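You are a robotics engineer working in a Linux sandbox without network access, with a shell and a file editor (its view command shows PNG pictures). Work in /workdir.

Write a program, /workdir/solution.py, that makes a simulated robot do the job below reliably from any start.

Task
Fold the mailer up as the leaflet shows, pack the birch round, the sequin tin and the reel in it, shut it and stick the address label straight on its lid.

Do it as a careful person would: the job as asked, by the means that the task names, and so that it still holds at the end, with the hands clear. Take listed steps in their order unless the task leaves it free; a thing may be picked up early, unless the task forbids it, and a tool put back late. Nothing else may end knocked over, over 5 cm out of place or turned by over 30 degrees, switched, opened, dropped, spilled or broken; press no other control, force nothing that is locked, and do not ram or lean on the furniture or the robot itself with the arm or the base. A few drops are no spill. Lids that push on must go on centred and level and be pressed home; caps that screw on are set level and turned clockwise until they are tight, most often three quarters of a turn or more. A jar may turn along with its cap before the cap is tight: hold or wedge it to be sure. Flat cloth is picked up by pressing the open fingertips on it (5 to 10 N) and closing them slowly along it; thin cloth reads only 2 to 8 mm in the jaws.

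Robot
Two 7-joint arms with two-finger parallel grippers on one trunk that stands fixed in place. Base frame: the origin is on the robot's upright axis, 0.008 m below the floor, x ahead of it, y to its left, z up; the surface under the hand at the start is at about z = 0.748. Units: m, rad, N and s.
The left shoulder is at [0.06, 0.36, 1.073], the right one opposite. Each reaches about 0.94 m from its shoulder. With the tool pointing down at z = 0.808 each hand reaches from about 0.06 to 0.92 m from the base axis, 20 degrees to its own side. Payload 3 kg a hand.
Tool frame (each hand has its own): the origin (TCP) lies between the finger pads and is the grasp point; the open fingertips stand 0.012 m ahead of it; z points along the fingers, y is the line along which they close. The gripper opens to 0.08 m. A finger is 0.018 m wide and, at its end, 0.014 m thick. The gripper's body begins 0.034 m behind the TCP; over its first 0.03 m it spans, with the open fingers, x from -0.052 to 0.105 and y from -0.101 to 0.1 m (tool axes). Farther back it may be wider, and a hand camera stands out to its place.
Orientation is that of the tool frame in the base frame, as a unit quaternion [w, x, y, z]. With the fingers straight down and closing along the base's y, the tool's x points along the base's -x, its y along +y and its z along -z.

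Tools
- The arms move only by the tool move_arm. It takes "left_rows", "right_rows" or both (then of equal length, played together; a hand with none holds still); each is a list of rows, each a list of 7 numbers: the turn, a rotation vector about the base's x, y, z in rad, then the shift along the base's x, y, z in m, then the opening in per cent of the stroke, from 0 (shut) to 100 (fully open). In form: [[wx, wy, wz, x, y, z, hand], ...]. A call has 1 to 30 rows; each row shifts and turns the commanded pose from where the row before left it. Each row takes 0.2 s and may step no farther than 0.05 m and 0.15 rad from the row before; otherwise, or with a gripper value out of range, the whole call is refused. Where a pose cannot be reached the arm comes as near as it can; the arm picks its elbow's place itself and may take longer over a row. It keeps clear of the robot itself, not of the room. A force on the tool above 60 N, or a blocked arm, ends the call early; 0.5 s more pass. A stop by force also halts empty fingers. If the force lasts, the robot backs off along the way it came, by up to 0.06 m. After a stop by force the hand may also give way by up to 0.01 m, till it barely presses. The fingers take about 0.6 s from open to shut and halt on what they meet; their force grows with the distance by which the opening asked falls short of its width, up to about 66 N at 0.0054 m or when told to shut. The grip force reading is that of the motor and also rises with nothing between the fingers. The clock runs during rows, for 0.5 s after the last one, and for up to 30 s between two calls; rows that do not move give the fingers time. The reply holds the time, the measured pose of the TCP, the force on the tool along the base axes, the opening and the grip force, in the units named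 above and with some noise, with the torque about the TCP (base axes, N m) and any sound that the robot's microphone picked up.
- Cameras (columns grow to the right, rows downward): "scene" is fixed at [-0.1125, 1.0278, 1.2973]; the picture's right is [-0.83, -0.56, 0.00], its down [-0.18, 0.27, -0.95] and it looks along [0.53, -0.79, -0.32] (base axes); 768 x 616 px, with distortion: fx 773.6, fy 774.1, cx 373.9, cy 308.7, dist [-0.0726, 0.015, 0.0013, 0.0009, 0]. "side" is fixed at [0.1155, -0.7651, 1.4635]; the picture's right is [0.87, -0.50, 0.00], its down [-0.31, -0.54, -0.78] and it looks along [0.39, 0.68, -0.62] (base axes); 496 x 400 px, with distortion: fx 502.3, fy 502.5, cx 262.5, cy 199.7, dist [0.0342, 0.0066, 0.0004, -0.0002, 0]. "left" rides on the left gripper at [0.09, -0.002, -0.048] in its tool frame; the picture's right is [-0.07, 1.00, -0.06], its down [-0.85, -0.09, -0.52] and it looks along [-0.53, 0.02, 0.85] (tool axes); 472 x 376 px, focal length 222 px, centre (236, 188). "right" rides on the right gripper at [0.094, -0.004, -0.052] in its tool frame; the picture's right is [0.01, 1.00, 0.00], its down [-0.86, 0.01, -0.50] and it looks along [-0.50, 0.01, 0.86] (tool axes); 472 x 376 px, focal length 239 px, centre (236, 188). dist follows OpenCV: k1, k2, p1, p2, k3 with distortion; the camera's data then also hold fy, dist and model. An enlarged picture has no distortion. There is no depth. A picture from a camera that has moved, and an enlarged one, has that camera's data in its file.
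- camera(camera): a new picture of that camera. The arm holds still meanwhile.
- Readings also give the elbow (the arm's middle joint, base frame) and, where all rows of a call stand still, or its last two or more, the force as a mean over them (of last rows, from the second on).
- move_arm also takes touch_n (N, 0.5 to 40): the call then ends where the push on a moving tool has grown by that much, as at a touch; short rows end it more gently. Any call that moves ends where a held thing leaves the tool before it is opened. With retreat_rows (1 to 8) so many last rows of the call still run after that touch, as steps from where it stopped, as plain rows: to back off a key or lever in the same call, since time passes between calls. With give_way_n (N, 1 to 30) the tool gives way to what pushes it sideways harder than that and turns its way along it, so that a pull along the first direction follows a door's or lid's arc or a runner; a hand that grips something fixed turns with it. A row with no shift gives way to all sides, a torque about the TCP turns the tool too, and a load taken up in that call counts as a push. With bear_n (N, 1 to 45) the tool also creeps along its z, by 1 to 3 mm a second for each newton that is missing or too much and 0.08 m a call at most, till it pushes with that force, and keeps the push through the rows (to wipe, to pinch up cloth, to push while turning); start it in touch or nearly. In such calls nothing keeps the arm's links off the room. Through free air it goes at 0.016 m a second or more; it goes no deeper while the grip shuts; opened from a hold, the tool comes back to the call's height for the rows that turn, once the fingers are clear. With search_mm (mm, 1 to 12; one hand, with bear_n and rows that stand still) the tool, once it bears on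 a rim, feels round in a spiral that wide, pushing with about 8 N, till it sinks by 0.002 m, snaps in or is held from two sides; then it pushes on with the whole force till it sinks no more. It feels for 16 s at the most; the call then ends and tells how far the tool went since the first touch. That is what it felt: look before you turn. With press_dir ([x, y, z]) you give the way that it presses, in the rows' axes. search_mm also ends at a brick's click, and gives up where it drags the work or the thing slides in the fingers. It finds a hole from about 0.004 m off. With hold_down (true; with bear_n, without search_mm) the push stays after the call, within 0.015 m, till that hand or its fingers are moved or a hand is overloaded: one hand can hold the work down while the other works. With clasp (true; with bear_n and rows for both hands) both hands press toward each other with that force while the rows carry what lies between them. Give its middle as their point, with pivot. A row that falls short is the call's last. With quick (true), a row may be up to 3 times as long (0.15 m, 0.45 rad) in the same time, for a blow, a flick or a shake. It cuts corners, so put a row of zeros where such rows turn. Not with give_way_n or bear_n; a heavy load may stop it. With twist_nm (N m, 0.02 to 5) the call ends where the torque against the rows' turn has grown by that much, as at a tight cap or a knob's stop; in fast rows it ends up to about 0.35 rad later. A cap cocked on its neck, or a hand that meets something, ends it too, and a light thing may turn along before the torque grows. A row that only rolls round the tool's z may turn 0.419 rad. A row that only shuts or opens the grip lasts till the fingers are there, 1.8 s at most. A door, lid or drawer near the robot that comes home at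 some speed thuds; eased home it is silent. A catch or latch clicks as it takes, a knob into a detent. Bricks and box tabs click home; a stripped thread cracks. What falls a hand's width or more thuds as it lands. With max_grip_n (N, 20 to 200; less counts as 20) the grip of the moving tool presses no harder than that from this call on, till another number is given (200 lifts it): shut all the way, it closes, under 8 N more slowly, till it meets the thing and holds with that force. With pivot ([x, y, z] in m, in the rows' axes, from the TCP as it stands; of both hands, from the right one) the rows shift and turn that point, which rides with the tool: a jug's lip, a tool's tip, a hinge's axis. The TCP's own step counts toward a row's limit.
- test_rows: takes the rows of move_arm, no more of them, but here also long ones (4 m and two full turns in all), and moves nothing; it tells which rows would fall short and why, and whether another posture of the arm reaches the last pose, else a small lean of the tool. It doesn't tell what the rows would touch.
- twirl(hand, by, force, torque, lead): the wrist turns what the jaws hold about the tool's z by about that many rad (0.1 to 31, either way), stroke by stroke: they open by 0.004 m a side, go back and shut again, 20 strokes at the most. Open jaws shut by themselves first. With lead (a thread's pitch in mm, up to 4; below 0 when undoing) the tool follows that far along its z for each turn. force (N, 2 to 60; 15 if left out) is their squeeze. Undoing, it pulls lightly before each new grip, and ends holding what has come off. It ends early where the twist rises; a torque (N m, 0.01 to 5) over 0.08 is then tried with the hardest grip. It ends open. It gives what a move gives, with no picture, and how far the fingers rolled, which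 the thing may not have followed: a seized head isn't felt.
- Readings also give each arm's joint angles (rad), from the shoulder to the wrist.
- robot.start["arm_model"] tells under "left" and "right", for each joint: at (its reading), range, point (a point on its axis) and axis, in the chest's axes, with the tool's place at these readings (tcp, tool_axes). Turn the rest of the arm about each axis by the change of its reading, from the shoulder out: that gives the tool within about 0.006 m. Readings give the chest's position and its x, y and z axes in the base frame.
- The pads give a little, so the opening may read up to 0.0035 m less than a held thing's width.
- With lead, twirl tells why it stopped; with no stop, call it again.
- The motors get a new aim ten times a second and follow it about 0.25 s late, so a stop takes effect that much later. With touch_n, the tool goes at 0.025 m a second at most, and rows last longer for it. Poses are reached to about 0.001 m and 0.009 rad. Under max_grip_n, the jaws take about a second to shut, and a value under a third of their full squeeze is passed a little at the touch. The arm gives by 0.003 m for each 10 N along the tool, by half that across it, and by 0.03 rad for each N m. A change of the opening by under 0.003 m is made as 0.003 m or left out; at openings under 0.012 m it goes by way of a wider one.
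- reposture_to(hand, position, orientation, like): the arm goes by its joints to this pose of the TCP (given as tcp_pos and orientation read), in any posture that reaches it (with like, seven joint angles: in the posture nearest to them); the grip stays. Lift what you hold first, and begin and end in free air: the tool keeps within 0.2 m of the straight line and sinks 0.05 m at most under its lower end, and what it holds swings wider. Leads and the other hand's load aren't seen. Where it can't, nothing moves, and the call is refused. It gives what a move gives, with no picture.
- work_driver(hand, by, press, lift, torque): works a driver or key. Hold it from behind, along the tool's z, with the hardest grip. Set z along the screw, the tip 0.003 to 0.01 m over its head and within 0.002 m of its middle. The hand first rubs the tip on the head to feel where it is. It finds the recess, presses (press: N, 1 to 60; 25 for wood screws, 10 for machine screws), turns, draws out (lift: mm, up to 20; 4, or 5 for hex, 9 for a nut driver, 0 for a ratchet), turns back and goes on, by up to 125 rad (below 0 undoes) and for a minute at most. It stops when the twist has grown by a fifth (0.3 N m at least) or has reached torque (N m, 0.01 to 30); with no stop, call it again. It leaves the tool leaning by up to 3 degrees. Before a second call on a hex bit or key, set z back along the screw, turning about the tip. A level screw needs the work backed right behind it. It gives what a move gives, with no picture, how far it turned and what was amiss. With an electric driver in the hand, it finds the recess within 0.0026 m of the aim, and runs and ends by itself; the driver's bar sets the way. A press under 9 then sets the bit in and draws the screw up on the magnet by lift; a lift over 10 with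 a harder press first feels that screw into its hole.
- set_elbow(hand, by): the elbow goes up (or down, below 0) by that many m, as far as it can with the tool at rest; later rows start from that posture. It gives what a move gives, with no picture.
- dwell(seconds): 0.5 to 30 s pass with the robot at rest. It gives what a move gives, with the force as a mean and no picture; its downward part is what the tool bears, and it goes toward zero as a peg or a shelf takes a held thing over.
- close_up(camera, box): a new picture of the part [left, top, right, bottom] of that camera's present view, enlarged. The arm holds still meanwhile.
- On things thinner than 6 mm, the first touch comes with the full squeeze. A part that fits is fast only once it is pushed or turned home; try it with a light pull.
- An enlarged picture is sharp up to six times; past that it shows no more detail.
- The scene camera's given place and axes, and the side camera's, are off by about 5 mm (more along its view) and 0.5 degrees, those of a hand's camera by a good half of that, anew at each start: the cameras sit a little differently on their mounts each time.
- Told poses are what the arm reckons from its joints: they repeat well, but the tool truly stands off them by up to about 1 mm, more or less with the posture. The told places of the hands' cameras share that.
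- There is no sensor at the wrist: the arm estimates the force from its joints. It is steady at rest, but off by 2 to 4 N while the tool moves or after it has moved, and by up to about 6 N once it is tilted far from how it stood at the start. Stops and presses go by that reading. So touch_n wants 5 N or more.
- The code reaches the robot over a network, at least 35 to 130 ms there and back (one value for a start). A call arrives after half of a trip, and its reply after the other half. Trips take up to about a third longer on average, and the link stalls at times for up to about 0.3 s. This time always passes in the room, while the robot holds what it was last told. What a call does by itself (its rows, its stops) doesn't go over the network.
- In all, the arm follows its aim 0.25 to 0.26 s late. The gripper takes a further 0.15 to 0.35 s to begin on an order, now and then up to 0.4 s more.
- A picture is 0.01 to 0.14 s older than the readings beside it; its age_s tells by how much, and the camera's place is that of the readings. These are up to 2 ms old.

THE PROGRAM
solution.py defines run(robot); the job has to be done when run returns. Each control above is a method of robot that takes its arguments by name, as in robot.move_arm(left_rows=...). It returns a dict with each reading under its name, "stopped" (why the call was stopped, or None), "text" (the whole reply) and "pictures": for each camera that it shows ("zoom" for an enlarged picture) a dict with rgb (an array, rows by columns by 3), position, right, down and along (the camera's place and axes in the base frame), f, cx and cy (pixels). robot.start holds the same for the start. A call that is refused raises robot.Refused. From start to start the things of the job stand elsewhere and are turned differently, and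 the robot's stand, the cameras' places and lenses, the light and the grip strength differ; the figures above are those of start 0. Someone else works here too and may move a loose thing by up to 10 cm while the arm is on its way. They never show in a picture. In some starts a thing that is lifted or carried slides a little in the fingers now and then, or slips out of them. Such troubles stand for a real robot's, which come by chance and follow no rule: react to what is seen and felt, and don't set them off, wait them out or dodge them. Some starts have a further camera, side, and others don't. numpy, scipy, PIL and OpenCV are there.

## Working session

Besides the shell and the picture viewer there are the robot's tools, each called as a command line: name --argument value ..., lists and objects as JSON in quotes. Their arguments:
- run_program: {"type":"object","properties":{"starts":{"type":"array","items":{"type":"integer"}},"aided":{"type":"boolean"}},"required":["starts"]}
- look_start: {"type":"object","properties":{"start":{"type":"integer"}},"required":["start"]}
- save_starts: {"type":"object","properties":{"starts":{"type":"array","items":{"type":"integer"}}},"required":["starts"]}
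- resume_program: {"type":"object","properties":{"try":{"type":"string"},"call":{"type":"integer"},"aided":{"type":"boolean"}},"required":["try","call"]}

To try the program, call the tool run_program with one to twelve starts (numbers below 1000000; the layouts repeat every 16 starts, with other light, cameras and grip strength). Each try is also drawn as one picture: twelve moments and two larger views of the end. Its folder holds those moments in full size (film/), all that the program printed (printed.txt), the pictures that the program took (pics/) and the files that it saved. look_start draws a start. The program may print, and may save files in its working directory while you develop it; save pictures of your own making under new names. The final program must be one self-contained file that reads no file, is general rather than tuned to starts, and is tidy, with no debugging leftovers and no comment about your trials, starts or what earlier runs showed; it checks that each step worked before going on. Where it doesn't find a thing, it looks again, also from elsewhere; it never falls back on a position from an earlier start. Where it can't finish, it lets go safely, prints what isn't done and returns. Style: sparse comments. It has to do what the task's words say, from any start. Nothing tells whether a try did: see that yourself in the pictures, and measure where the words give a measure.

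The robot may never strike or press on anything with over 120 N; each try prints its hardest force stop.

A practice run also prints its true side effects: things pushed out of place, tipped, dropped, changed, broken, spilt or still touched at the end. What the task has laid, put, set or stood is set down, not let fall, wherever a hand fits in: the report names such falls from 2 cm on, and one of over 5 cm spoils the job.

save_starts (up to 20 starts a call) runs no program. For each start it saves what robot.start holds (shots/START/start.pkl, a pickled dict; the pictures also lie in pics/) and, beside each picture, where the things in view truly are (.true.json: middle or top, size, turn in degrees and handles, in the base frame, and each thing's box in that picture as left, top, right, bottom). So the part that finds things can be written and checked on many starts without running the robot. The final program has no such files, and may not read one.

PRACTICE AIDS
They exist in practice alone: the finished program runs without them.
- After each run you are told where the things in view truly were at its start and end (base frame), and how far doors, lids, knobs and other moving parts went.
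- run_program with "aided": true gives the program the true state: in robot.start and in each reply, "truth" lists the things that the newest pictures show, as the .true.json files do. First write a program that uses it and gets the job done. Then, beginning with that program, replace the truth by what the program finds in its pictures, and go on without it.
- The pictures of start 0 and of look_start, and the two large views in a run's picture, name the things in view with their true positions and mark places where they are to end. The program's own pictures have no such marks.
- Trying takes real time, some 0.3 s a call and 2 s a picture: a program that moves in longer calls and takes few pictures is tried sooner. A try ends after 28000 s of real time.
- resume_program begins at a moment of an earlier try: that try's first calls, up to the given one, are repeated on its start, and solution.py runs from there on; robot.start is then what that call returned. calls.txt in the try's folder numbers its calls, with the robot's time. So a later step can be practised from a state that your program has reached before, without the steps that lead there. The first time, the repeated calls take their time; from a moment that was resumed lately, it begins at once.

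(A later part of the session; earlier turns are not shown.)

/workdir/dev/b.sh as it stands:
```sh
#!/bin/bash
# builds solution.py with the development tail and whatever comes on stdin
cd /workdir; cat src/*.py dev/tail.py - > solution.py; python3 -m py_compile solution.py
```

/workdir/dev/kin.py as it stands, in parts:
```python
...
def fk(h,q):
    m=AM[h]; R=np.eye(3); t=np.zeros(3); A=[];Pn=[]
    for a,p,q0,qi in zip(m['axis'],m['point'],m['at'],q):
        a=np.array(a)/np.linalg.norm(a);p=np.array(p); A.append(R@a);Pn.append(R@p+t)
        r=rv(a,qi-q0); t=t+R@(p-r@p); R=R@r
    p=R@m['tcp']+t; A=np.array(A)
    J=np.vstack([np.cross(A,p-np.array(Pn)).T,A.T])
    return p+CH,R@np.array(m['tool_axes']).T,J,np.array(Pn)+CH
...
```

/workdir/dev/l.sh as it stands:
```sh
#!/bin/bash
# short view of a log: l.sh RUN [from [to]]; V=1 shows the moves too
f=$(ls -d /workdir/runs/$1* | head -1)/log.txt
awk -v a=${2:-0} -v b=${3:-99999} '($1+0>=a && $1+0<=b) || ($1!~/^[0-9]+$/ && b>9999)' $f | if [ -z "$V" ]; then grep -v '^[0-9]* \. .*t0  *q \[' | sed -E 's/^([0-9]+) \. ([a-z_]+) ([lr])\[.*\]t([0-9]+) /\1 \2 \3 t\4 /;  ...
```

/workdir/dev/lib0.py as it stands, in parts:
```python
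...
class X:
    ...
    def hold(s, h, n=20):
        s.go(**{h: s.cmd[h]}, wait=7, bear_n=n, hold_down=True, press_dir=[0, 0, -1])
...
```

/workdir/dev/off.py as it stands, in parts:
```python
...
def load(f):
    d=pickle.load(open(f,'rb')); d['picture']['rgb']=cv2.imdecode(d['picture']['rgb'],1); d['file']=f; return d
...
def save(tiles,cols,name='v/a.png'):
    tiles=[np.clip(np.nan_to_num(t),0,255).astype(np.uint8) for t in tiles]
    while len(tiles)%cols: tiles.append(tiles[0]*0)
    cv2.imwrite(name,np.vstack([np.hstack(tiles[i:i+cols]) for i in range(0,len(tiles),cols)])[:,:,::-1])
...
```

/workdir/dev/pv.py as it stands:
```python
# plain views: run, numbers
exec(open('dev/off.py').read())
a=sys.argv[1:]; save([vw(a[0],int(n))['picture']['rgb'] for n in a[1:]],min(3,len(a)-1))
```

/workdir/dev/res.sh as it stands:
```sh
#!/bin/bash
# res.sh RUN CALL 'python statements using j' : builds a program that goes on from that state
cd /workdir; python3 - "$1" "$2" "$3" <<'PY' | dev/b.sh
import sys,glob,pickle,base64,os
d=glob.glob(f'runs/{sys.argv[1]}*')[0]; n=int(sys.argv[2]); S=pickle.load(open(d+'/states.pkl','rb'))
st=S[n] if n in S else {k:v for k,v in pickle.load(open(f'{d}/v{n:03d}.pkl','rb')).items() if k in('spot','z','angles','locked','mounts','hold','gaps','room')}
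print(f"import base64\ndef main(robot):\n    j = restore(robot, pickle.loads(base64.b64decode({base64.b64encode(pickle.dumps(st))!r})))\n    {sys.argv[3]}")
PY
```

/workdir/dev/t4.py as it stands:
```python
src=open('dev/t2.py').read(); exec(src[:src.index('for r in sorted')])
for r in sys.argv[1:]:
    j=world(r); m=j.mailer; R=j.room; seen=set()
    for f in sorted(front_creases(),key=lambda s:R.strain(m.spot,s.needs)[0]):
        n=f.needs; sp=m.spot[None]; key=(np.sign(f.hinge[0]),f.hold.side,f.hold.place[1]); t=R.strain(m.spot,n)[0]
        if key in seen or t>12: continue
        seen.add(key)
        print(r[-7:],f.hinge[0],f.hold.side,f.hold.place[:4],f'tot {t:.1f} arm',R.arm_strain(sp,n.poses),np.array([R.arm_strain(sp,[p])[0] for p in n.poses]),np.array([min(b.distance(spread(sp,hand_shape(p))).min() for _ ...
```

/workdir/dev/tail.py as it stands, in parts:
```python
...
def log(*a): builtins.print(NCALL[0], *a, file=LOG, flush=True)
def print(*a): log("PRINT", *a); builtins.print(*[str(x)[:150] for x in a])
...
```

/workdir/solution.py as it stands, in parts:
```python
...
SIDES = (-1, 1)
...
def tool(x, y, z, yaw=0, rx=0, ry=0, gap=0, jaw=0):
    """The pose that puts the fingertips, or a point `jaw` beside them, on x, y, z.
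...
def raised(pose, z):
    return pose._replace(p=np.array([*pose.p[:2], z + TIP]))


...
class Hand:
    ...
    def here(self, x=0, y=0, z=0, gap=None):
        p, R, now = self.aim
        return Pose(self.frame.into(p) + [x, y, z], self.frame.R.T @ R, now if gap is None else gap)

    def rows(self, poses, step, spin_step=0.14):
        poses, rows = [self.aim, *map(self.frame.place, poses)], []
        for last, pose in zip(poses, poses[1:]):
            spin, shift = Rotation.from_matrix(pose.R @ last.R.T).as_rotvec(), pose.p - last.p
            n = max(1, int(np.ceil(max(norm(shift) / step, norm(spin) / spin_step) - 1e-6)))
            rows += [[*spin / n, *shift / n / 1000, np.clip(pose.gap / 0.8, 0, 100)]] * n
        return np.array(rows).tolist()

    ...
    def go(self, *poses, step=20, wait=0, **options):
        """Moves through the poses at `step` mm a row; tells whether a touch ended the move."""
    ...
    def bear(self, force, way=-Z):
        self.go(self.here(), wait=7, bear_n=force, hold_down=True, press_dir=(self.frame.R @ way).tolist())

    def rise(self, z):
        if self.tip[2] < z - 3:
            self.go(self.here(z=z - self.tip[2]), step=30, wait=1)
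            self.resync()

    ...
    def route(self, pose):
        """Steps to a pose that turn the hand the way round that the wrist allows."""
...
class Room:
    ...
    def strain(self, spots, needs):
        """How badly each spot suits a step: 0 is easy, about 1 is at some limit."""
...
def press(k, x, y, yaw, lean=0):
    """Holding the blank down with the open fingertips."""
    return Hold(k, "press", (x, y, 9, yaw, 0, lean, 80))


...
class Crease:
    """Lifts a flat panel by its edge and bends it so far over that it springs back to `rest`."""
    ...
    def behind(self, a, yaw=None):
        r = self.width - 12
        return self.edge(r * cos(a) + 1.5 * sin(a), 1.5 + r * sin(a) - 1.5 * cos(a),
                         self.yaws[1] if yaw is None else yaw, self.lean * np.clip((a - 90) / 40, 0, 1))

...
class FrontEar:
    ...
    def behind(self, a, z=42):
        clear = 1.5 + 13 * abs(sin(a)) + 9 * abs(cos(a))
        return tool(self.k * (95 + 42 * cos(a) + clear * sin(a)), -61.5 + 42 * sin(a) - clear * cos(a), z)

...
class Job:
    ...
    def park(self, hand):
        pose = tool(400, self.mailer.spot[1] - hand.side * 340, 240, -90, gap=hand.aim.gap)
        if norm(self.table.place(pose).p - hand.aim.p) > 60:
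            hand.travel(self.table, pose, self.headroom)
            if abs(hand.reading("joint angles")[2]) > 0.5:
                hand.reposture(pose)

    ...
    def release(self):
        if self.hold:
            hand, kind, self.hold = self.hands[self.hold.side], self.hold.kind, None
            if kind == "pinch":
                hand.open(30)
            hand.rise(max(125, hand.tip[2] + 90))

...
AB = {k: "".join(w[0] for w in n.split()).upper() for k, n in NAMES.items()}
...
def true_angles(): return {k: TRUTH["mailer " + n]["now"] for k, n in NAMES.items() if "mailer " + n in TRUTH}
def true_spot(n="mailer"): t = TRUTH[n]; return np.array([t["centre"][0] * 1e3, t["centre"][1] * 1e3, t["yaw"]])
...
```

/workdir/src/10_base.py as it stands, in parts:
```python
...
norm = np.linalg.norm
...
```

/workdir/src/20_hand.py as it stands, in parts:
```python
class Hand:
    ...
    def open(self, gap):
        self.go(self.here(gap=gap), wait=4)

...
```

```bash
cd /workdir; cat > dev/t6.py <<'E'
import sys,re,glob; sys.path.insert(0,'dev')
from kin import *
np.set_printoptions(precision=0,suppress=True,linewidth=200)
def segs(h,q):
    p,R,_,P=fk(h,q); P=P*1e3; p=p*1e3
    return dict(up=(P[1],P[3]),fore=(P[3],P[5]),wr=(P[5],p-207*R[:,2]),col=(p-207*R[:,2],p-100*R[:,2]),body=(p+R@[0,-70,-70],p+R@[0,70,-70]),cam=(p+R@[30,0,-80],p+R@[100,0,-60]))
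def d(a,b):
    A=np.linspace(*a,15);B=np.linspace(*b,15); return np.linalg.norm(A[:,None]-B,axis=2).min()
def pairs(Q):
    L,R=segs('left',Q['l']),segs('right',Q['r']); return {(a,b):d(L[a],R[b]) for a in L for b in R}
ok={}
for f in sorted(glob.glob('runs/063*/log.txt')):
    Q={};n=0
    for l in open(f):
        m=re.search(r'\. \w+ ([lr])\[.* q \[(.*)\]',l)
        if not m: continue
        Q[m[1]]=np.array(m[2].split(),float)
        if len(Q)<2: continue
        P=pairs(Q)
        if 'other arm' in l:
            n+=1
            if n<3: print(f[5:17],l.split()[0],[(k,int(v)) for k,v in sorted(P.items(),key=lambda a:a[1])[:5]])
        elif not n:
            for k,v in P.items(): k=tuple(sorted(k)); ok[k]=min(ok.get(k,999),v)
print({k:int(v) for k,v in ok.items() if v<250})
E
python3 dev/t6.py; python3 dev/t4.py runs/063_start101 runs/063_start103 runs/063_start96; cat dev/t2.py
```

```text
063_start101 42 [(('body', 'body'), 130), (('body', 'col'), 154), (('body', 'wr'), 172), (('col', 'body'), 176), (('body', 'cam'), 183)]
063_start101 45 [(('body', 'body'), 130), (('body', 'col'), 154), (('body', 'wr'), 172), (('col', 'body'), 176), (('body', 'cam'), 183)]
063_start103 43 [(('body', 'body'), 125), (('col', 'fore'), 145), (('col', 'wr'), 145), (('body', 'fore'), 149), (('body', 'wr'), 149)]
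063_start103 46 [(('body', 'fore'), 135), (('body', 'wr'), 137), (('col', 'fore'), 143), (('col', 'wr'), 147), (('wr', 'fore'), 157)]
063_start96/ 128 [(('body', 'body'), 58), (('col', 'body'), 89), (('cam', 'body'), 107), (('body', 'cam'), 125), (('col', 'cam'), 131)]
063_start98/ 126 [(('body', 'body'), 84), (('col', 'body'), 98), (('cam', 'body'), 122), (('wr', 'wr'), 151), (('wr', 'col'), 151)]
063_start98/ 129 [(('col', 'body'), 79), (('wr', 'body'), 90), (('body', 'body'), 111), (('cam', 'body'), 133), (('col', 'cam'), 134)]
{('fore', 'up'): 233, ('up', 'wr'): 181, ('col', 'up'): 181, ('body', 'up'): 224, ('fore', 'fore'): 212, ('fore', 'wr'): 127, ('col', 'fore'): 127, ('body', 'fore'): 126, ('cam', 'fore'): 171, ('wr', 'wr'): 113, ('col', 'wr'): 110, ('body', 'wr'): 89, ('cam', 'wr'): 127, ('col', 'col'): 106, ('body', 'col'): 35, ('cam', 'col'): 99, ('body', 'body'): 40, ('body', 'cam'): 65, ('cam', 'cam'): 136}
tart101 70.0 1 (-40, 100, 9, -90) tot 0.0 arm [0.] [0. 0. 0. 0.] [ 40.  176.5 163. ]
tart101 -70.0 1 (40, 100, 9, 90) tot 0.1 arm [0.] [0. 0. 0. 0.] [ 21.2 185.3 137.2]
tart101 82.0 1 (-85, 33, 9, -180) tot 2.4 arm [2.4] [2.1 0.  0.  0. ] [ 45.4 226.  137.3]
tart101 70.0 1 (-120, 45, 9, -162) tot 4.9 arm [4.9] [4.9 0.  0.  0. ] [ 40.  227.2 100. ]
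tart101 -82.0 1 (85, 33, 9, 180) tot 7.2 arm [0.1] [0. 0. 0. 0.] [ 19.5 243.8 125.2]
tart103 -82.0 1 (120, 45, 9, 162) tot 3.8 arm [1.6] [0.1 0.  0.  0. ] [213.4  69.3  82.3]
tart103 -82.0 1 (85, 33, 9, 180) tot 7.2 arm [5.] [1.1 0.  0.  0. ] [213.4  96.  117.8]
tart103 -82.0 1 (85, 100, 9, 90) tot 8.6 arm [6.4] [0. 0. 0. 0.] [213.4 140.5  74.7]
start96 -70.0 1 (85, 100, 9, 90) tot 0.0 arm [0.] [0. 0. 0. 0.] [ 88.3 190.9 133. ]
start96 -82.0 1 (85, 33, 9, 180) tot 1.2 arm [1.2] [0. 0. 0. 0.] [100.1 240.9 121. ]
start96 -82.0 1 (120, 45, 9, 162) tot 2.7 arm [0.] [0. 0. 0. 0.] [100.1 240.2 121. ]
start96 70.0 1 (-120, 45, 9, -162) tot 3.8 arm [0.] [0. 0. 0. 0.] [ -4.3 231.3  95.7]
start96 70.0 1 (-85, 100, 9, -90) tot 3.8 arm [0.] [0. 0. 0. 0.] [ -4.3 191.2 113.9]
start96 70.0 1 (-85, 33, 9, -180) tot 3.8 arm [0.] [0. 0. 0. 0.] [ -4.3 241.2 133.1]
# dry run of the planner on saved surveys
exec(open('dev/off.py').read())
def world(r):
    D=[load(f) for f in sorted(glob.glob(r+'/v*.pkl'))[:8]]; j=job_of(D[3]); m=j.mailer
    V=[view_of(j,d) for d in D]; fit_mailer(m,V,list(j.hands.values()))
    board,label,foot=(find_plate(V,pl,np.array([600,m.spot[1],m.z]),700) for pl in (BOARD,LABEL,LEAFLET_FOOT))
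    j.room=Room(m,j.hands,{"board": Block(board.spot, (*board.size[:2], 26)),"feeder": Block((*label.out([0, 15, 0])[:2], label.spot[2]), (120, 144, 77)),"leaflet": Block((*foot.out([0, 75, 0])[:2], foot.spot[2]), (425, 200, 265))})
    return j
for r in sorted(glob.glob(sys.argv[1])):
    j=world(r); m=j.mailer; R=j.room; t=time.time()
    f=min(front_creases(),key=lambda s:R.strain(m.spot,s.needs)[0]); o=f"{r} front {f.hinge[0]} holder {f.hold.side} {R.strain(m.spot,f.needs)[0]:.1f}"; m.angles['front',0]=90
    def go(name,needs,fol=()):
        global o
        g,st=R.best_spot(needs,fol); o+=f" | {name} {st:.1f}"
        if norm(g-m.spot)>1:
            o+=f" {g.astype(int)} w"+"/".join(f"{R.way(g,needs_of(pinch(k),[]))[1]:.1f}" for k in SIDES); m.spot=g
    steps=min(map(other_creases,SIDES),key=lambda s:R.best_spot(s[0].needs)[1])
    for i,s in enumerate(steps): go(s.key[0][:2]+str(s.key[1]),s.needs,[x.needs for x in steps[i+1:i+4]]); m.angles[s.key]=s.rest
    w=min(map(SideWall,SIDES),key=lambda w:R.best_spot(j.first_side_needs(w))[1]); go(f'side{w.k}',j.first_side_needs(w))
    m.angles.update({(n,w.k):90 for n in('outer','strip','inner')}); m.angles['back',0]=90; m.angles['lid',0]=-47
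    w=SideWall(-w.k); go('side2',needs_of(pinch(-w.k,12),w.poses,w.rests)); m.angles.update({(n,w.k):90 for n in('outer','strip','inner')})
    l=min(map(Lid,SIDES),key=lambda l:R.best_spot(l.needs)[1]); go(f'lid{l.k}',l.needs)
    print(o,round(time.time()-t),flush=True)
```

```bash
cd /workdir; python3 - <<'E'
s=open('dev/t6.py').read()
s=s.replace("p,R,_,P=fk(h,q);","p,R,J,P=fk(h,q); a6=J[3:,5]; a5=J[3:,4]*np.sign(J[3:,4]@(P[5]-P[3])); a6=a6*SG[h];")
s=s.replace("return dict(","return dict(bl=(P[5]+80*a6,P[5]+80*a6-130*a5),br=(P[5]-80*a6,P[5]-80*a6-130*a5),")
s=s.replace("def segs","SG={h:np.sign(fk(h,[0,0,0,2.3,0,1,0])[2][4,5]) for h in('left','right')}\ndef segs")
s=s.replace("sorted(P.items(),key=lambda a:a[1])[:5]","[x for x in sorted(P.items(),key=lambda a:a[1]) if set(x[0])&{'bl','br','up','fore'}][:5]").replace("k=tuple(sorted(k)); ","").replace("if v<250","if v<140 and set(k)&{'bl','br'}")
open('dev/t6.py','w').write(s)
E
python3 dev/t6.py
```

```text
063_start101 42 [(('body', 'bl'), 126), (('col', 'bl'), 168), (('wr', 'bl'), 177), (('cam', 'bl'), 182), (('body', 'fore'), 184)]
063_start101 45 [(('body', 'bl'), 126), (('col', 'bl'), 168), (('wr', 'bl'), 177), (('cam', 'bl'), 182), (('body', 'fore'), 184)]
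063_start103 43 [(('col', 'bl'), 66), (('wr', 'bl'), 72), (('body', 'bl'), 84), (('cam', 'bl'), 105), (('col', 'fore'), 145)]
063_start103 46 [(('body', 'bl'), 61), (('col', 'bl'), 64), (('wr', 'bl'), 75), (('cam', 'bl'), 92), (('body', 'fore'), 135)]
063_start96/ 128 [(('br', 'bl'), 104), (('col', 'bl'), 109), (('wr', 'bl'), 109), (('fore', 'bl'), 148), (('body', 'bl'), 158)]
063_start98/ 126 [(('br', 'bl'), 121), (('wr', 'bl'), 174), (('col', 'bl'), 175), (('br', 'wr'), 184), (('br', 'col'), 185)]
063_start98/ 129 [(('br', 'cam'), 127), (('br', 'bl'), 159), (('br', 'body'), 167), (('fore', 'body'), 167), (('fore', 'cam'), 181)]
{('br', 'bl'): 77, ('br', 'wr'): 117, ('br', 'col'): 117, ('br', 'body'): 100, ('br', 'cam'): 89, ('wr', 'bl'): 94, ('col', 'bl'): 68, ('body', 'bl'): 68, ('cam', 'bl'): 97}
```

```bash
cd /workdir; cat > /tmp/exp.py <<'E'

def exp(j):
    m = j.mailer
    for h in j.hands.values(): j.park(h); h.frame = m
    places = ((85, 33, 180), (120, 45, 162), (85, 100, 90), (40, 100, 90), (60, 150, 90), (140, 20, 180), (140, 20, 135), (120, 100, 135),(0, 170, 90))
    C = [Crease(("front", 0), press(holder, -k * u, v, -k * yaw, -k * lean), (k * x, -61.5), 69.5, (k * 90,) * 2, 160, 90) for (u, v, yaw), x, holder, k, lean in product(places, (70, 82), SIDES, SIDES, (0, 15))]
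    C = sorted([(j.room.strain(m.spot, s.needs)[0], i, s) for i, s in enumerate(C)])[:14]
    for st, _, s in C:
        a, b = j.hands[s.hold.side], j.hands[-s.hold.side]; P = tool(*s.hold.place)
        thin = lambda r: r[len(r) // 3::len(r) // 3 + 1] + r[-1:]
        ra = a.rows(thin(a.route(raised(P, 125))) + [P], 500, 2)
        rb = b.rows(thin(b.route(raised(s.start, 125))) + [s.start] + [s.behind(t) for t in (50, 90, 100, 115, 130, 145, 160)], 500, 2)
        z = [[0] * 6 + [0]]
        t = a.robot.test_rows(**{a.name + "_rows": ra + [[0] * 6 + [100]] * len(rb), b.name + "_rows": z * len(ra) + rb})["text"]
        log(f"{st:.1f}", s.hinge[0], s.hold.side, s.hold.place, len(ra), len(ra) + len(rb), "|", " ".join(t.split())[:150] if "fall short" in t else "ok")
E
dev/res.sh 063_start101 28 'exp(j)'; cat /tmp/exp.py >> solution.py; grep "== folding" runs/063_start10[13]/log.txt; sed -n 27,30p runs/063_start101/calls.txt | cut -c1-100
```

```text
runs/063_start101/log.txt:27 == folding the front wall cpu 4
runs/063_start103/log.txt:28 == folding the front wall cpu 4
27 40.6 s camera
28 42.8 s move_arm
29 49.0 s move_arm
30 49.0 s cameraTraceback (most recent call last):
  File "<stdin>", line 3, in <module>
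FileNotFoundError: [Errno 2] No such file or directory: 'runs/063_start101/v028.pkl'
```

resume_program --try "063_start101" --call 27

```text
start 101: the program ran to its end; ended at 138 s after 56 calls; force stops 0; side effects: post box is still touched; post box front is still touched; post box lid is still touched; picture: runs/064_start101/film.png
truly, at the start (base frame, m): mailer middle [0.522, 0.213, 0.751], turned -161.0 degrees; birch round middle [0.486, 0.455, 0.766], turned 70.0 degrees; mailer inside top [0.523, 0.209, 0.752], turned -161.0 degrees; sequin tin middle [0.566, 0.461, 0.766], turned 172.0 degrees; reel middle [0.631, 0.481, 0.766], turned 67.0 degrees; address label middle [0.646, -0.224, 0.824], turned -59.0 degrees; mailer right back ear middle [0.436, 0.084, 0.751], turned to 0.0 degrees (shut 90.0, open 0.0); mailer right front ear middle [0.375, 0.263, 0.751], turned to -0.0 degrees (shut 90.0, open 0.0); mailer front wall middle [0.491, 0.303, 0.751], turned to 0.0 degrees (shut 90.0, open 0.0); mailer right lid wing middle [0.476, -0.004, 0.751], turned to 0.0 degrees (shut 90.0, open 0.0); goods board middle [0.561, 0.479, 0.753], turned -79.0 degrees; mailer right wall top middle [0.36, 0.158, 0.751], turned to -0.0 degrees (shut 90.0, open 0.0); mailer right outer wall middle [0.396, 0.17, 0.751], turned to -0.0 degrees (shut 90.0, open 0.0); mailer right inner wall middle [0.325, 0.146, 0.751], turned to -0.0 degrees (shut 90.0, open 0.0); mailer back wall middle [0.553, 0.121, 0.751], turned to -0.0 degrees (shut 90.0, open 0.0); mailer lid middle [0.583, 0.032, 0.751], turned to 0.0 degrees (shut 90.0, open 0.0)
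truly, at the end (base frame, m): mailer middle [0.525, 0.212, 0.755], turned -160.0 degrees; birch round middle [0.486, 0.455, 0.766], turned 70.0 degrees; mailer inside top [0.527, 0.208, 0.756], turned -160.0 degrees; sequin tin middle [0.566, 0.461, 0.766], turned 172.0 degrees; reel middle [0.631, 0.481, 0.766], turned 67.0 degrees; address label middle [0.646, -0.224, 0.824], turned -59.0 degrees; mailer back wall middle [0.558, 0.121, 0.751], turned to 3.8 degrees (shut 90.0, open 0.0); mailer right front ear middle [0.394, 0.215, 0.789], turned to 0.0 degrees (shut 90.0, open 0.0); mailer front wall middle [0.51, 0.256, 0.79], turned to 111.6 degrees (shut 90.0, open 0.0); mailer left back ear middle [0.673, 0.164, 0.751], turned to 0.0 degrees (shut 90.0, open 0.0); mailer lid middle [0.589, 0.033, 0.751], turned to 0.0 degrees (shut 90.0, open 0.0); mailer left lid wing middle [0.696, 0.07, 0.751], turned to 0.0 degrees (shut 90.0, open 0.0); mailer right outer wall middle [0.4, 0.167, 0.755], turned to 0.6 degrees (shut 90.0, open 0.0); mailer left outer wall middle [0.651, 0.256, 0.755], turned to 0.7 degrees (shut 90.0, open 0.0); mailer right wall top middle [0.364, 0.154, 0.756], turned to -0.0 degrees (shut 90.0, open 0.0); mailer right back ear middle [0.442, 0.082, 0.751], turned to 0.0 degrees (shut 90.0, open 0.0)
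truly, parts that move: mailer right back ear turns from 90 (shut) to 0 (open) degrees: 0 at the start, 0 to 0 on the way, 0 at the end; mailer right front ear turns from 90 (shut) to 0 (open) degrees: -0 at the start, -0 to -0 on the way, 0 at the end; mailer front wall turns from 90 (shut) to 0 (open) degrees: 0 at the start, 0 to 111.6 on the way, 111.6 at the end; mailer right lid wing turns from 90 (shut) to 0 (open) degrees: 0 at the start, 0 to 0 on the way, 0 at the end; mailer right wall top turns from 90 (shut) to 0 (open) degrees: -0 at the start, -0 to -0 on the way, -0 at the end; mailer right outer wall turns from 90 (shut) to 0 (open) degrees: -0 at the start, -0 to 0.6 on the way, 0.6 at the end; mailer right inner wall turns from 90 (shut) to 0 (open) degrees: -0 at the start, -0 to -0 on the way, -0 at the end; mailer back wall turns from 90 (shut) to 0 (open) degrees: -0 at the start, -0 to 3.8 on the way, 3.8 at the end
folding the front wall: the left hand fell short
folding the front wall: the left hand fell short
folding the front wall: the left hand fell short
Gave up at folding the front wall. Not done: fold the mailer, pack the goods, shut the lid, stick the label on.
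The hands could not be parked: the left hand fell short
```

```bash
cd /workdir; dev/l.sh 064 | grep -v " \. " | cut -c1-230
```

```text
0 == finding the things cpu 0
19 fit 0.82 [521.3 212.5 -161.3] 
19 fit 0.79 [521.3 212.4 -161.3] 
19 fit 0.85 [521.3 212.6 -161.3] 
19 fit 0.83 [521.1 212.5 -161.3] 
19 plate (110, 252, 9) [560.6 478.2 -79.5] [104.3 254.4 8.6]
19 plate (76, 114, 75) [645.3 -223.3 -59. ] [78.1 115.7 74.7]
19 plate (420, 50, 5) [863.4 290.9 -73.1] [425. 50.2 5. ]
23 plate (76, 114, 75) [645.2 -223.6 -58.9] [76.6 114.7 75.1]
29 plate (110, 252, 9) [568.5 480.3 -79.5] [103.4 238.4 8.9]
29 == folding the front wall cpu 4
32 fit 0.79 [521.4 212.6 -161.2] 
37 fit 0.77 [523. 214.2 -161.2] 
44 PRINT folding the front wall: the left hand fell short
48 PRINT folding the front wall: the left hand fell short
52 PRINT folding the front wall: the left hand fell short
52 PRINT Gave up at folding the front wall. Not done: fold the mailer, pack the goods, shut the lid, stick the label on.
56 PRINT The hands could not be parked: the left hand fell short
56 end cpu 5
```

```bash
cd /workdir; dev/res.sh 063_start101 27 'exp(j)' && cat /tmp/exp.py >> solution.py; grep -c "def main" solution.py; sed -n 26p runs/063_start101/calls.txt
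```

```text
1
26 40.5 s move_arm
```

resume_program --try "063_start101" --call 26

```text
start 101: the program ran to its end; ended at 44 s after 15 calls; force stops 0; side effects: none; picture: runs/065_start101/film.png
truly, at the start (base frame, m): mailer middle [0.522, 0.213, 0.751], turned -161.0 degrees; birch round middle [0.486, 0.455, 0.766], turned 70.0 degrees; mailer inside top [0.523, 0.209, 0.752], turned -161.0 degrees; sequin tin middle [0.566, 0.461, 0.766], turned 172.0 degrees; reel middle [0.631, 0.481, 0.766], turned 67.0 degrees; address label middle [0.646, -0.224, 0.824], turned -59.0 degrees; mailer right back ear middle [0.436, 0.084, 0.751], turned to 0.0 degrees (shut 90.0, open 0.0); mailer right front ear middle [0.375, 0.263, 0.751], turned to -0.0 degrees (shut 90.0, open 0.0); mailer front wall middle [0.491, 0.303, 0.751], turned to 0.0 degrees (shut 90.0, open 0.0); mailer right lid wing middle [0.476, -0.004, 0.751], turned to 0.0 degrees (shut 90.0, open 0.0); goods board middle [0.561, 0.479, 0.753], turned -79.0 degrees; mailer right wall top middle [0.36, 0.158, 0.751], turned to -0.0 degrees (shut 90.0, open 0.0); mailer right outer wall middle [0.396, 0.17, 0.751], turned to -0.0 degrees (shut 90.0, open 0.0); mailer right inner wall middle [0.325, 0.146, 0.751], turned to -0.0 degrees (shut 90.0, open 0.0); mailer back wall middle [0.553, 0.121, 0.751], turned to -0.0 degrees (shut 90.0, open 0.0); mailer lid middle [0.583, 0.032, 0.751], turned to 0.0 degrees (shut 90.0, open 0.0)
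truly, at the end (base frame, m): mailer middle [0.522, 0.213, 0.751], turned -161.0 degrees; birch round middle [0.486, 0.455, 0.766], turned 70.0 degrees; mailer inside top [0.523, 0.209, 0.752], turned -161.0 degrees; sequin tin middle [0.566, 0.461, 0.766], turned 172.0 degrees; reel middle [0.631, 0.481, 0.766], turned 67.0 degrees; address label middle [0.646, -0.224, 0.824], turned -59.0 degrees; mailer right lid wing middle [0.476, -0.004, 0.751], turned to 0.0 degrees (shut 90.0, open 0.0); goods board middle [0.561, 0.479, 0.753], turned -79.0 degrees; mailer right back ear middle [0.436, 0.084, 0.751], turned to 0.0 degrees (shut 90.0, open 0.0); mailer tuck flap middle [0.612, -0.054, 0.751], turned to -0.0 degrees (shut 90.0, open 0.0); mailer lid middle [0.583, 0.032, 0.751], turned to 0.0 degrees (shut 90.0, open 0.0); label feeder middle [0.668, -0.21, 0.787], turned -59.0 degrees; mailer front wall middle [0.491, 0.303, 0.751], turned to 0.0 degrees (shut 90.0, open 0.0); mailer right inner wall middle [0.325, 0.146, 0.751], turned to -0.0 degrees (shut 90.0, open 0.0); mailer right wall top middle [0.36, 0.158, 0.751], turned to -0.0 degrees (shut 90.0, open 0.0); mailer right front ear middle [0.375, 0.263, 0.751], turned to -0.0 degrees (shut 90.0, open 0.0)
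truly, parts that move: mailer right back ear turns from 90 (shut) to 0 (open) degrees: 0 at the start, 0 to 0 on the way, 0 at the end; mailer right front ear turns from 90 (shut) to 0 (open) degrees: -0 at the start, -0 to -0 on the way, -0 at the end; mailer front wall turns from 90 (shut) to 0 (open) degrees: 0 at the start, 0 to 0 on the way, 0 at the end; mailer right lid wing turns from 90 (shut) to 0 (open) degrees: 0 at the start, 0 to 0 on the way, 0 at the end; mailer right wall top turns from 90 (shut) to 0 (open) degrees: -0 at the start, -0 to -0 on the way, -0 at the end; mailer right outer wall turns from 90 (shut) to 0 (open) degrees: -0 at the start, -0 to -0 on the way, -0 at the end; mailer right inner wall turns from 90 (shut) to 0 (open) degrees: -0 at the start, -0 to -0 on the way, -0 at the end; mailer back wall turns from 90 (shut) to 0 (open) degrees: -0 at the start, -0 to -0 on the way, -0 at the end
```

```bash
cd /workdir; dev/l.sh 065 | grep -v " \. " | cut -c1-200
```

```text
2 0.0 70.0 1 (-40, 100, 9, -90, 0, 0, 80) 4 15 | ok
3 0.0 82.0 1 (-40, 100, 9, -90, 0, 0, 80) 4 15 | ok
4 0.0 70.0 1 (-60, 150, 9, -90, 0, 0, 80) 4 15 | ok
5 0.0 82.0 1 (-60, 150, 9, -90, 0, 0, 80) 4 15 | ok
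6 0.0 70.0 1 (0, 170, 9, -90, 0, 0, 80) 4 15 | ok
7 0.0 70.0 1 (0, 170, 9, -90, 0, -15, 80) 4 15 | ok
8 0.0 82.0 1 (0, 170, 9, -90, 0, 0, 80) 4 15 | ok
9 0.0 82.0 1 (0, 170, 9, -90, 0, -15, 80) 4 15 | ok
10 0.0 -70.0 1 (40, 100, 9, 90, 0, 0, 80) 4 15 | ok
11 0.0 -70.0 1 (40, 100, 9, 90, 0, 15, 80) 4 15 | ok
12 0.0 -70.0 1 (60, 150, 9, 90, 0, 0, 80) 4 15 | ok
13 0.0 -70.0 1 (60, 150, 9, 90, 0, 15, 80) 4 15 | ok
14 0.0 -70.0 1 (0, 170, 9, 90, 0, 0, 80) 4 15 | ok
15 0.0 -70.0 1 (0, 170, 9, 90, 0, 15, 80) 4 15 | ok
15 end cpu 1
```

```bash
cd /workdir; grep -rhiE "fall[s]? short|would fall|all .* rows|can be reached" runs/*/printed.txt runs/*/log.txt 2>/dev/null | cut -c1-260 | sort | uniq -c | sort -rn | awk 'NR<=3 || /other arm/' | head -6; python3 dev/pv.py 063_start101 35; ls runs/063_start101/film; python3 - <<'E'
from PIL import Image
a=Image.open('/workdir/runs/063_start101/film.png').crop((0,600,640,1000)); b=Image.open('/workdir/runs/063_start103/film.png').crop((0,600,640,1000))
c=Image.new('RGB',(1280,400)); c.paste(a,(0,0)); c.paste(b,(640,0)); c.save('/workdir/v/b.png')
E
```

```text
      1 5 TEST 1 45 False ['stopped', 'text', 'right hand would fall short', 'truth', 'pictures'] right hand would fall short: row 1, 2, 3, 4 (row 1: the arm would meet the robot's body; short by 0.003 m and 0.052 rad; another posture of the arm reaches the last pose)
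      1 11 TEST -1 45 False ['stopped', 'text', 'right hand would fall short', 'truth', 'pictures'] right hand would fall short: row 1, 2, 3 (row 1: the arm would meet the robot's body; short by 0.003 m and 0.052 rad; another posture of the arm reaches the last pose)
00_0s.png
01_7s.png
02_19s.png
03_25s.png
04_30s.png
05_41s.png
06_49s.png
07_60s.png
08_70s.png
09_76s.png
10_88s.png
11_90s.png
```

View /workdir/v/b.png

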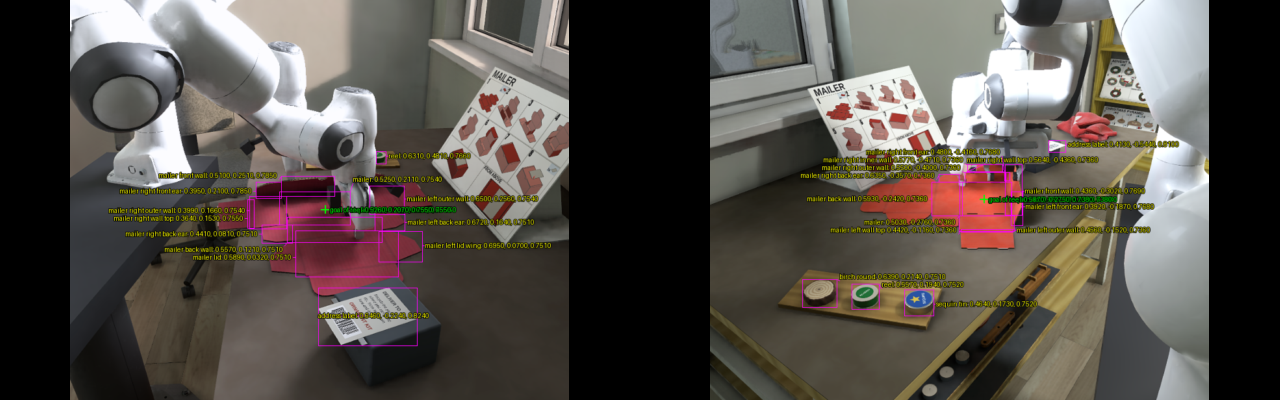

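```bash
cd /workdir; cat > /tmp/exp.py <<'E'

def exp(j):
    h = j.hands[-1]; R = h.robot
    def show(t):
        R.camera(camera="left"); A = true_angles(); log("EXP", t, [(AB[k], A.get(k)) for k in (("lid", 0), ("flap", 0), ("front", 0), ("back", 0), ("wing", -1), ("wing", 1))])
    def up(): h.go(h.here(z=25), step=1.5); h.rise(130)
    R.dwell(seconds=15); show("held"); up(); show("15 s")
    for f, y, t in ((20, -50, 1), (40, -54, 1), (10, -45, 30), (10, -45, 90)):
        h.go(tool(-20, y, 130, -90), tool(-20, y, 95, -90)); h.go(tool(-20, y, 62, -90), step=2, touch_n=8); h.bear(f)
        for _ in range(max(1, t // 30)): R.dwell(seconds=min(t, 30))
        show("held"); up(); show((f, y, t))
    R.dwell(seconds=20); show("later")
E
dev/res.sh 063_start97 366 'exp(j)' && cat /tmp/exp.py >> solution.py; grep -c "def main" solution.py; sed -n 364p runs/063_start97/calls.txt
python3 - <<'E'
import json,glob,re
for s in range(16):
    for f in glob.glob(f'/workdir/shots/{s}/pics/*.true.json'):
        d=json.load(open(f)); d=d if isinstance(d,list) else d.get('things') or d.get('truth')
        b=[t for t in d if t['name']=='goods board']
        if b: print(s,b[0]['centre'][:2],b[0]['size'][:2],b[0]['yaw']); break
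E
grep -h "plate (110" runs/063*/log.txt
```

```text
1
364 894.1 s move_arm
0 [0.529, 0.282] [0.117, 0.255] -21.0
1 [0.589, 0.283] [0.105, 0.263] 80.0
2 [0.567, 0.285] [0.11, 0.254] -101.0
3 [0.508, 0.391] [0.11, 0.26] 68.0
4 [0.588, 0.319] [0.108, 0.232] 117.0
5 [0.561, 0.479] [0.104, 0.256] -79.0
7 [0.572, 0.185] [0.102, 0.267] 100.0
9 [0.566, 0.321] [0.104, 0.247] -73.0
10 [0.512, 0.303] [0.111, 0.266] -132.0
11 [0.541, 0.369] [0.112, 0.25] -79.0
12 [0.468, 0.514] [0.114, 0.233] -129.0
13 [0.478, 0.263] [0.109, 0.248] 57.0
14 [0.537, 0.356] [0.107, 0.27] -49.0
15 [0.71, 0.456] [0.11, 0.24] -42.0
19   plate (110, 252, 9) [586.5 318.5 -62.6] [107.8 231.    8.8]
28   plate (110, 252, 9) [596.4 324.5 -62.6] [106.8 251.1   8.9]
18   plate (110, 252, 9) [560.1 478.2 -79.5] [104.3 254.2   8.6]
27   plate (110, 252, 9) [571.7 481.2 -79.5] [103.5 231.8   8.9]
19   plate (110, 252, 9) [785.5 246.6  -6.6] [109.5 245.1   8.9]
28   plate (110, 252, 9) [792.8 303.6  -6.4] [110.  264.9   9. ]
19   plate (110, 252, 9) [590.7 187.5 -80.5] [102.  228.7   8.8]
28   plate (110, 252, 9) [587.  187.4 -80.2] [101.3 237.4   9.1]
19   plate (110, 252, 9) [529.4 281.5 -20.5] [117.8 255.4   8.5]
28   plate (110, 252, 9) [531.1 287.9 -20.6] [116.5 242.1   9. ]
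19   plate (110, 252, 9) [ 588.8  281.3 -100. ] [105.3 261.9   8.5]
28   plate (110, 252, 9) [588.1 282.7 -99.8] [103.7 261.4   8.9]
19   plate (110, 252, 9) None None
28   plate (110, 252, 9) [ 575.7  283.  -100.9] [109.5 235.7   9. ]
19   plate (110, 252, 9) [ 507.8  389.5 -112.4] [110.8 258.6   8.5]
28   plate (110, 252, 9) [ 508.   391.5 -112.2] [109.8 258.1   8.9]
```

resume_program --try "063_start97" --call 364 --aided true

```text
start 97: the program ran to its end; ended at 1113 s after 41 calls; force stops 0; side effects: post box right side is still touched; picture: runs/066_start97/film.png
truly, at the start (base frame, m): mailer middle [0.507, -0.033, 0.748], turned -124.0 degrees; birch round middle [0.665, 0.251, 0.763], turned 33.0 degrees; mailer inside top [0.51, -0.035, 0.749], turned -124.0 degrees; sequin tin middle [0.591, 0.293, 0.763], turned -99.0 degrees; reel middle [0.491, 0.292, 0.763], turned -59.0 degrees; address label middle [0.444, -0.402, 0.821], turned -96.0 degrees; mailer right back ear middle [0.517, -0.187, 0.748], turned to 0.0 degrees (shut 90.0, open 0.0); mailer right lid wing middle [0.602, -0.233, 0.748], turned to 0.0 degrees (shut 90.0, open 0.0); mailer right outer wall middle [0.433, -0.143, 0.748], turned to 0.0 degrees (shut 90.0, open 0.0); mailer right wall top middle [0.411, -0.174, 0.748], turned to 0.0 degrees (shut 90.0, open 0.0); mailer back wall middle [0.587, -0.087, 0.748], turned to -0.0 degrees (shut 90.0, open 0.0); mailer right inner wall middle [0.39, -0.205, 0.748], turned to 0.0 degrees (shut 90.0, open 0.0); goods board middle [0.589, 0.283, 0.75], turned 80.0 degrees; mailer lid middle [0.665, -0.139, 0.748], turned to 0.0 degrees (shut 90.0, open 0.0); label feeder middle [0.47, -0.405, 0.784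], turned -96.0 degrees; mailer tuck flap middle [0.74, -0.19, 0.748], turned to -0.0 degrees (shut 90.0, open 0.0)
truly, at the end (base frame, m): mailer middle [0.495, 0.015, 0.748], turned -96.0 degrees; birch round middle [0.477, 0.058, 0.757], turned 33.0 degrees; mailer inside top [0.499, 0.014, 0.749], turned -96.0 degrees; sequin tin middle [0.464, -0.028, 0.758], turned -99.0 degrees; reel middle [0.506, 0.011, 0.757], turned -61.0 degrees; address label middle [0.444, -0.402, 0.821], turned -96.0 degrees; mailer right wall top middle [0.486, -0.079, 0.817], turned to 87.3 degrees (shut 90.0, open 0.0); mailer right lid wing middle [0.487, -0.072, 0.79], turned to 89.2 degrees (shut 90.0, open 0.0); mailer right outer wall middle [0.485, -0.083, 0.782], turned to 90.3 degrees (shut 90.0, open 0.0); mailer right inner wall middle [0.486, -0.076, 0.783], turned to 92.1 degrees (shut 90.0, open 0.0); mailer right back ear middle [0.519, -0.083, 0.781], turned to 90.0 degrees (shut 90.0, open 0.0); mailer right front ear middle [0.452, -0.076, 0.781], turned to 90.0 degrees (shut 90.0, open 0.0); mailer lid middle [0.496, 0.015, 0.816], turned to 90.3 degrees (shut 90.0, open 0.0); mailer tuck flap middle [0.437, 0.021, 0.784], turned to 89.4 degrees (shut 90.0, open 0.0); mailer front wall middle [0.434, 0.021, 0.782], turned to 89.9 degrees (shut 90.0, open 0.0); mailer left wall top middle [0.505, 0.11, 0.817], turned to 88.1 degrees (shut 90.0, open 0.0)
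truly, parts that move: mailer right back ear turns from 90 (shut) to 0 (open) degrees: 0 at the start, 0 to 145 on the way, 90 at the end; mailer right lid wing turns from 90 (shut) to 0 (open) degrees: 0 at the start, 0 to 156.3 on the way, 89.2 at the end; mailer right outer wall turns from 90 (shut) to 0 (open) degrees: 0 at the start, 0 to 90.5 on the way, 90.3 at the end; mailer right wall top turns from 90 (shut) to 0 (open) degrees: 0 at the start, 0 to 88.9 on the way, 87.3 at the end; mailer back wall turns from 90 (shut) to 0 (open) degrees: -0 at the start, -0.1 to 89.3 on the way, 89.3 at the end; mailer right inner wall turns from 90 (shut) to 0 (open) degrees: 0 at the start, 0 to 134.3 on the way, 92.1 at the end; mailer lid turns from 90 (shut) to 0 (open) degrees: 0 at the start, -77.7 to 91.5 on the way, 90.3 at the end; mailer tuck flap turns from 90 (shut) to 0 (open) degrees: -0 at the start, -0 to 144.6 on the way, 89.4 at the end
```

```bash
cd /workdir; V=1 dev/l.sh 066 | grep -E "EXP|bear|heard|Trace|Error" | cut -c1-200; cat dev/off.py
```

```text
2 EXP held [('L', 91.5), ('TF', 88.1), ('FW', 89.4), ('BW', None), ('LLW', None), ('RLW', 89.2)]
5 EXP 15 s [('L', 83.4), ('TF', 95.6), ('FW', 89.4), ('BW', None), ('LLW', None), ('RLW', 89.2)]
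8 . bear l[-19.7 -48.2 70.1] F[-3 -4 19] w0.0 M[495 15 -96]t0
10 EXP held [('L', 91.4), ('TF', 88.2), ('FW', 90.5), ('BW', None), ('LLW', None), ('RLW', 89.2)]
13 EXP (20, -50, 1) [('L', 90.1), ('TF', 89.5), ('FW', 89.8), ('BW', None), ('LLW', None), ('RLW', 89.2)]
16 . bear l[-19.4 -52.7 70.3] F[-7 -10 40] w0.0 M[495 15 -96]t0
18 EXP held [('L', 91.5), ('TF', 88.2), ('FW', 91.0), ('BW', None), ('LLW', None), ('RLW', 89.2)]
21 EXP (40, -54, 1) [('L', 79.5), ('TF', 98.5), ('FW', 90.3), ('BW', None), ('LLW', None), ('RLW', 89.2)]
24 . bear l[-19.6 -45.4 70.3] F[-4 -3 10] w0.0 M[495 15 -96]t0
26 EXP held [('L', 90.6), ('TF', 89.1), ('FW', 89.9), ('BW', None), ('LLW', 91.5), ('RLW', 89.2)]
29 EXP (10, -45, 30) [('L', 90.4), ('TF', 89.2), ('FW', 89.9), ('BW', None), ('LLW', 91.5), ('RLW', 89.2)]
32 . bear l[-19.5 -45.3 70.1] F[-2 -2 10] w0.0 M[495 15 -96]t0
36 EXP held [('L', 90.8), ('TF', 88.9), ('FW', 89.9), ('BW', None), ('LLW', 91.5), ('RLW', 89.2)]
39 EXP (10, -45, 90) [('L', 90.5), ('TF', 89.1), ('FW', 89.9), ('BW', None), ('LLW', 91.5), ('RLW', 89.2)]
41 EXP later [('L', 90.3), ('TF', 89.4), ('FW', 89.9), ('BW', None), ('LLW', 91.5), ('RLW', 89.2)]
# offline access to the program's parts and to saved views
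import sys,glob,pickle,time,json,os
exec("".join(open(f).read() for f in sorted(glob.glob('/workdir/src/*.py'))))
np.set_printoptions(precision=1, suppress=True, linewidth=220)
class Rb: start=pickle.load(open('/workdir/shots/0/start.pkl','rb'))
def load(f):
    d=pickle.load(open(f,'rb')); d['picture']['rgb']=cv2.imdecode(d['picture']['rgb'],1); d['file']=f; return d
def job_of(d):
    j=Job(Rb); m=j.mailer; m.spot,m.z,m.angles,m.locked=d['spot'].copy(),d['z'],dict(d['angles']),set(d['locked'])
    for k in SIDES: j.hands[k].mount=d['mounts'][k].copy()
    return j
def view_of(j,d): return View(d['picture'],j.hands[d['side']],Pose(*d['own']),Pose(*d['other']))
def save(tiles,cols,name='v/a.png'):
    tiles=[np.clip(np.nan_to_num(t),0,255).astype(np.uint8) for t in tiles]
    while len(tiles)%cols: tiles.append(tiles[0]*0)
    cv2.imwrite(name,np.vstack([np.hstack(tiles[i:i+cols]) for i in range(0,len(tiles),cols)])[:,:,::-1])
NAMES = {("front", 0): "front wall", ("back", 0): "back wall", ("lid", 0): "lid", ("flap", 0): "tuck flap"}
for _k, _s in ((-1, "left"), (1, "right")):
    for _a, _b in (("front ear", "front ear"), ("back ear", "back ear"), ("wing", "lid wing"), ("outer", "outer wall"), ("strip", "wall top"), ("inner", "inner wall")):
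        NAMES[_a, _k] = f"{_s} {_b}"
AB = {k: "".join(w[0] for w in n.split()).upper() for k, n in NAMES.items()}
def tang(d): return {k: d['truth']["mailer " + n]["now"] for k, n in NAMES.items() if "mailer " + n in d['truth']}
def tspot(d,n='mailer'): t=d['truth'][n]; return np.array([t["centre"][0]*1e3,t["centre"][1]*1e3,t["yaw"]])
def set_true(j,d): j.mailer.angles.update(tang(d)); j.mailer.spot=tspot(d)
def overlay(j,v,d,z=1.5):
    im=cv2.resize(d['picture']['rgb'],None,fx=z,fy=z); o=Outline(j.mailer,v).match(3)
    e=np.zeros(len(o.at)); e[o.good]=abs(o.errors(*map(np.array,zip(*folded(j.mailer.angles).values()))))<1.5
    for p,ok,f in zip(o.at,e,o.fall):
        if abs(p).max()<2000: cv2.circle(im,tuple(int(x) for x in (p+.5)*z),1,(0,255,0) if ok else (255,255,0) if np.isfinite(f) else (0,120,255),-1)
    return im
def vw(r,n): return load(glob.glob(f'/workdir/runs/{r}*/v{n:03d}.pkl')[0])
```

```bash
cd /workdir; cat > /tmp/exp.py <<'E'

def exp(j):
    h = j.hands[-1]; R = h.robot
    def show(t):
        R.camera(camera="left"); R.camera(camera="right"); A = true_angles(); log("EXP", t, [(AB[k], A.get(k)) for k in (("lid", 0), ("flap", 0), ("front", 0), ("back", 0), ("outer", 1))], true_spot())
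    def up(): h.go(h.here(z=20), step=1.5); h.rise(130)
    j.release(); show("held"); up(); show("0 s")
    for f, y, t in ((8, -45, 1), (8, -45, 30), (8, -45, 60), (8, -45, 120)):
        h.go(tool(-20, y, 130, -90), tool(-20, y, 98, -90)); h.go(tool(-20, y, 62, -90), step=2, touch_n=8); h.bear(f)
        for _ in range(max(1, t // 30)): R.dwell(seconds=min(t, 30))
        show("held"); up(); show((f, y, t))
    R.dwell(seconds=20); show("later")
E
dev/res.sh 063_start97 366 'exp(j)' && cat /tmp/exp.py >> solution.py; grep -c "def main" solution.py
```

```text
1
```

resume_program --try "063_start97" --call 364 --aided true

```text
start 97: the program ran to its end; ended at 1189 s after 54 calls; force stops 0; side effects: none; picture: runs/067_start97/film.png
truly, at the start (base frame, m): mailer middle [0.507, -0.033, 0.748], turned -124.0 degrees; birch round middle [0.665, 0.251, 0.763], turned 33.0 degrees; mailer inside top [0.51, -0.035, 0.749], turned -124.0 degrees; sequin tin middle [0.591, 0.293, 0.763], turned -99.0 degrees; reel middle [0.491, 0.292, 0.763], turned -59.0 degrees; address label middle [0.444, -0.402, 0.821], turned -96.0 degrees; mailer right back ear middle [0.517, -0.187, 0.748], turned to 0.0 degrees (shut 90.0, open 0.0); mailer right lid wing middle [0.602, -0.233, 0.748], turned to 0.0 degrees (shut 90.0, open 0.0); mailer right outer wall middle [0.433, -0.143, 0.748], turned to 0.0 degrees (shut 90.0, open 0.0); mailer right wall top middle [0.411, -0.174, 0.748], turned to 0.0 degrees (shut 90.0, open 0.0); mailer back wall middle [0.587, -0.087, 0.748], turned to -0.0 degrees (shut 90.0, open 0.0); mailer right inner wall middle [0.39, -0.205, 0.748], turned to 0.0 degrees (shut 90.0, open 0.0); goods board middle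 [0.589, 0.283, 0.75], turned 80.0 degrees; mailer lid middle [0.665, -0.139, 0.748], turned to 0.0 degrees (shut 90.0, open 0.0); label feeder middle [0.47, -0.405, 0.784], turned -96.0 degrees; mailer tuck flap middle [0.74, -0.19, 0.748], turned to -0.0 degrees (shut 90.0, open 0.0)
truly, at the end (base frame, m): mailer middle [0.501, 0.01, 0.748], turned -95.0 degrees; address label middle [0.444, -0.402, 0.821], turned -96.0 degrees; mailer right wall top middle [0.493, -0.085, 0.817], turned to 87.5 degrees (shut 90.0, open 0.0); mailer lid middle [0.501, 0.01, 0.816], turned to 90.2 degrees (shut 90.0, open 0.0); mailer tuck flap middle [0.442, 0.015, 0.784], turned to 89.4 degrees (shut 90.0, open 0.0); mailer front wall middle [0.439, 0.015, 0.782], turned to 89.8 degrees (shut 90.0, open 0.0); mailer right lid wing middle [0.494, -0.077, 0.79], turned to 89.1 degrees (shut 90.0, open 0.0); mailer left wall top middle [0.508, 0.105, 0.817], turned to 88.1 degrees (shut 90.0, open 0.0); mailer right outer wall middle [0.492, -0.088, 0.782], turned to 89.6 degrees (shut 90.0, open 0.0); mailer right inner wall middle [0.493, -0.081, 0.783], turned to 91.9 degrees (shut 90.0, open 0.0); mailer left lid wing middle [0.509, 0.096, 0.79], turned to 91.5 degrees (shut 90.0, open 0.0); mailer left front ear middle [0.475, 0.108, 0.781], turned to 89.5 degrees (shut 90.0, open 0.0); mailer left inner wall middle [0.508, 0.101, 0.783], turned to 91.3 degrees (shut 90.0, open 0.0); mailer left outer wall middle [0.509, 0.108, 0.782], turned to 89.6 degrees (shut 90.0, open 0.0); mailer back wall middle [0.561, 0.005, 0.782], turned to 90.5 degrees (shut 90.0, open 0.0); goods board middle [0.588, 0.283, 0.75], turned 80.0 degrees
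truly, parts that move: mailer right back ear turns from 90 (shut) to 0 (open) degrees: 0 at the start, 0 to 0 on the way, 0 at the end; mailer right lid wing turns from 90 (shut) to 0 (open) degrees: 0 at the start, 0 to 89.2 on the way, 89.1 at the end; mailer right outer wall turns from 90 (shut) to 0 (open) degrees: 0 at the start, 0 to 89.6 on the way, 89.6 at the end; mailer right wall top turns from 90 (shut) to 0 (open) degrees: 0 at the start, 0 to 87.7 on the way, 87.5 at the end; mailer back wall turns from 90 (shut) to 0 (open) degrees: -0 at the start, -0 to 90.8 on the way, 90.5 at the end; mailer right inner wall turns from 90 (shut) to 0 (open) degrees: 0 at the start, 0 to 91.9 on the way, 91.9 at the end; mailer lid turns from 90 (shut) to 0 (open) degrees: 0 at the start, 0 to 91.5 on the way, 90.2 at the end; mailer tuck flap turns from 90 (shut) to 0 (open) degrees: -0 at the start, -0 to 97.7 on the way, 89.4 at the end
```

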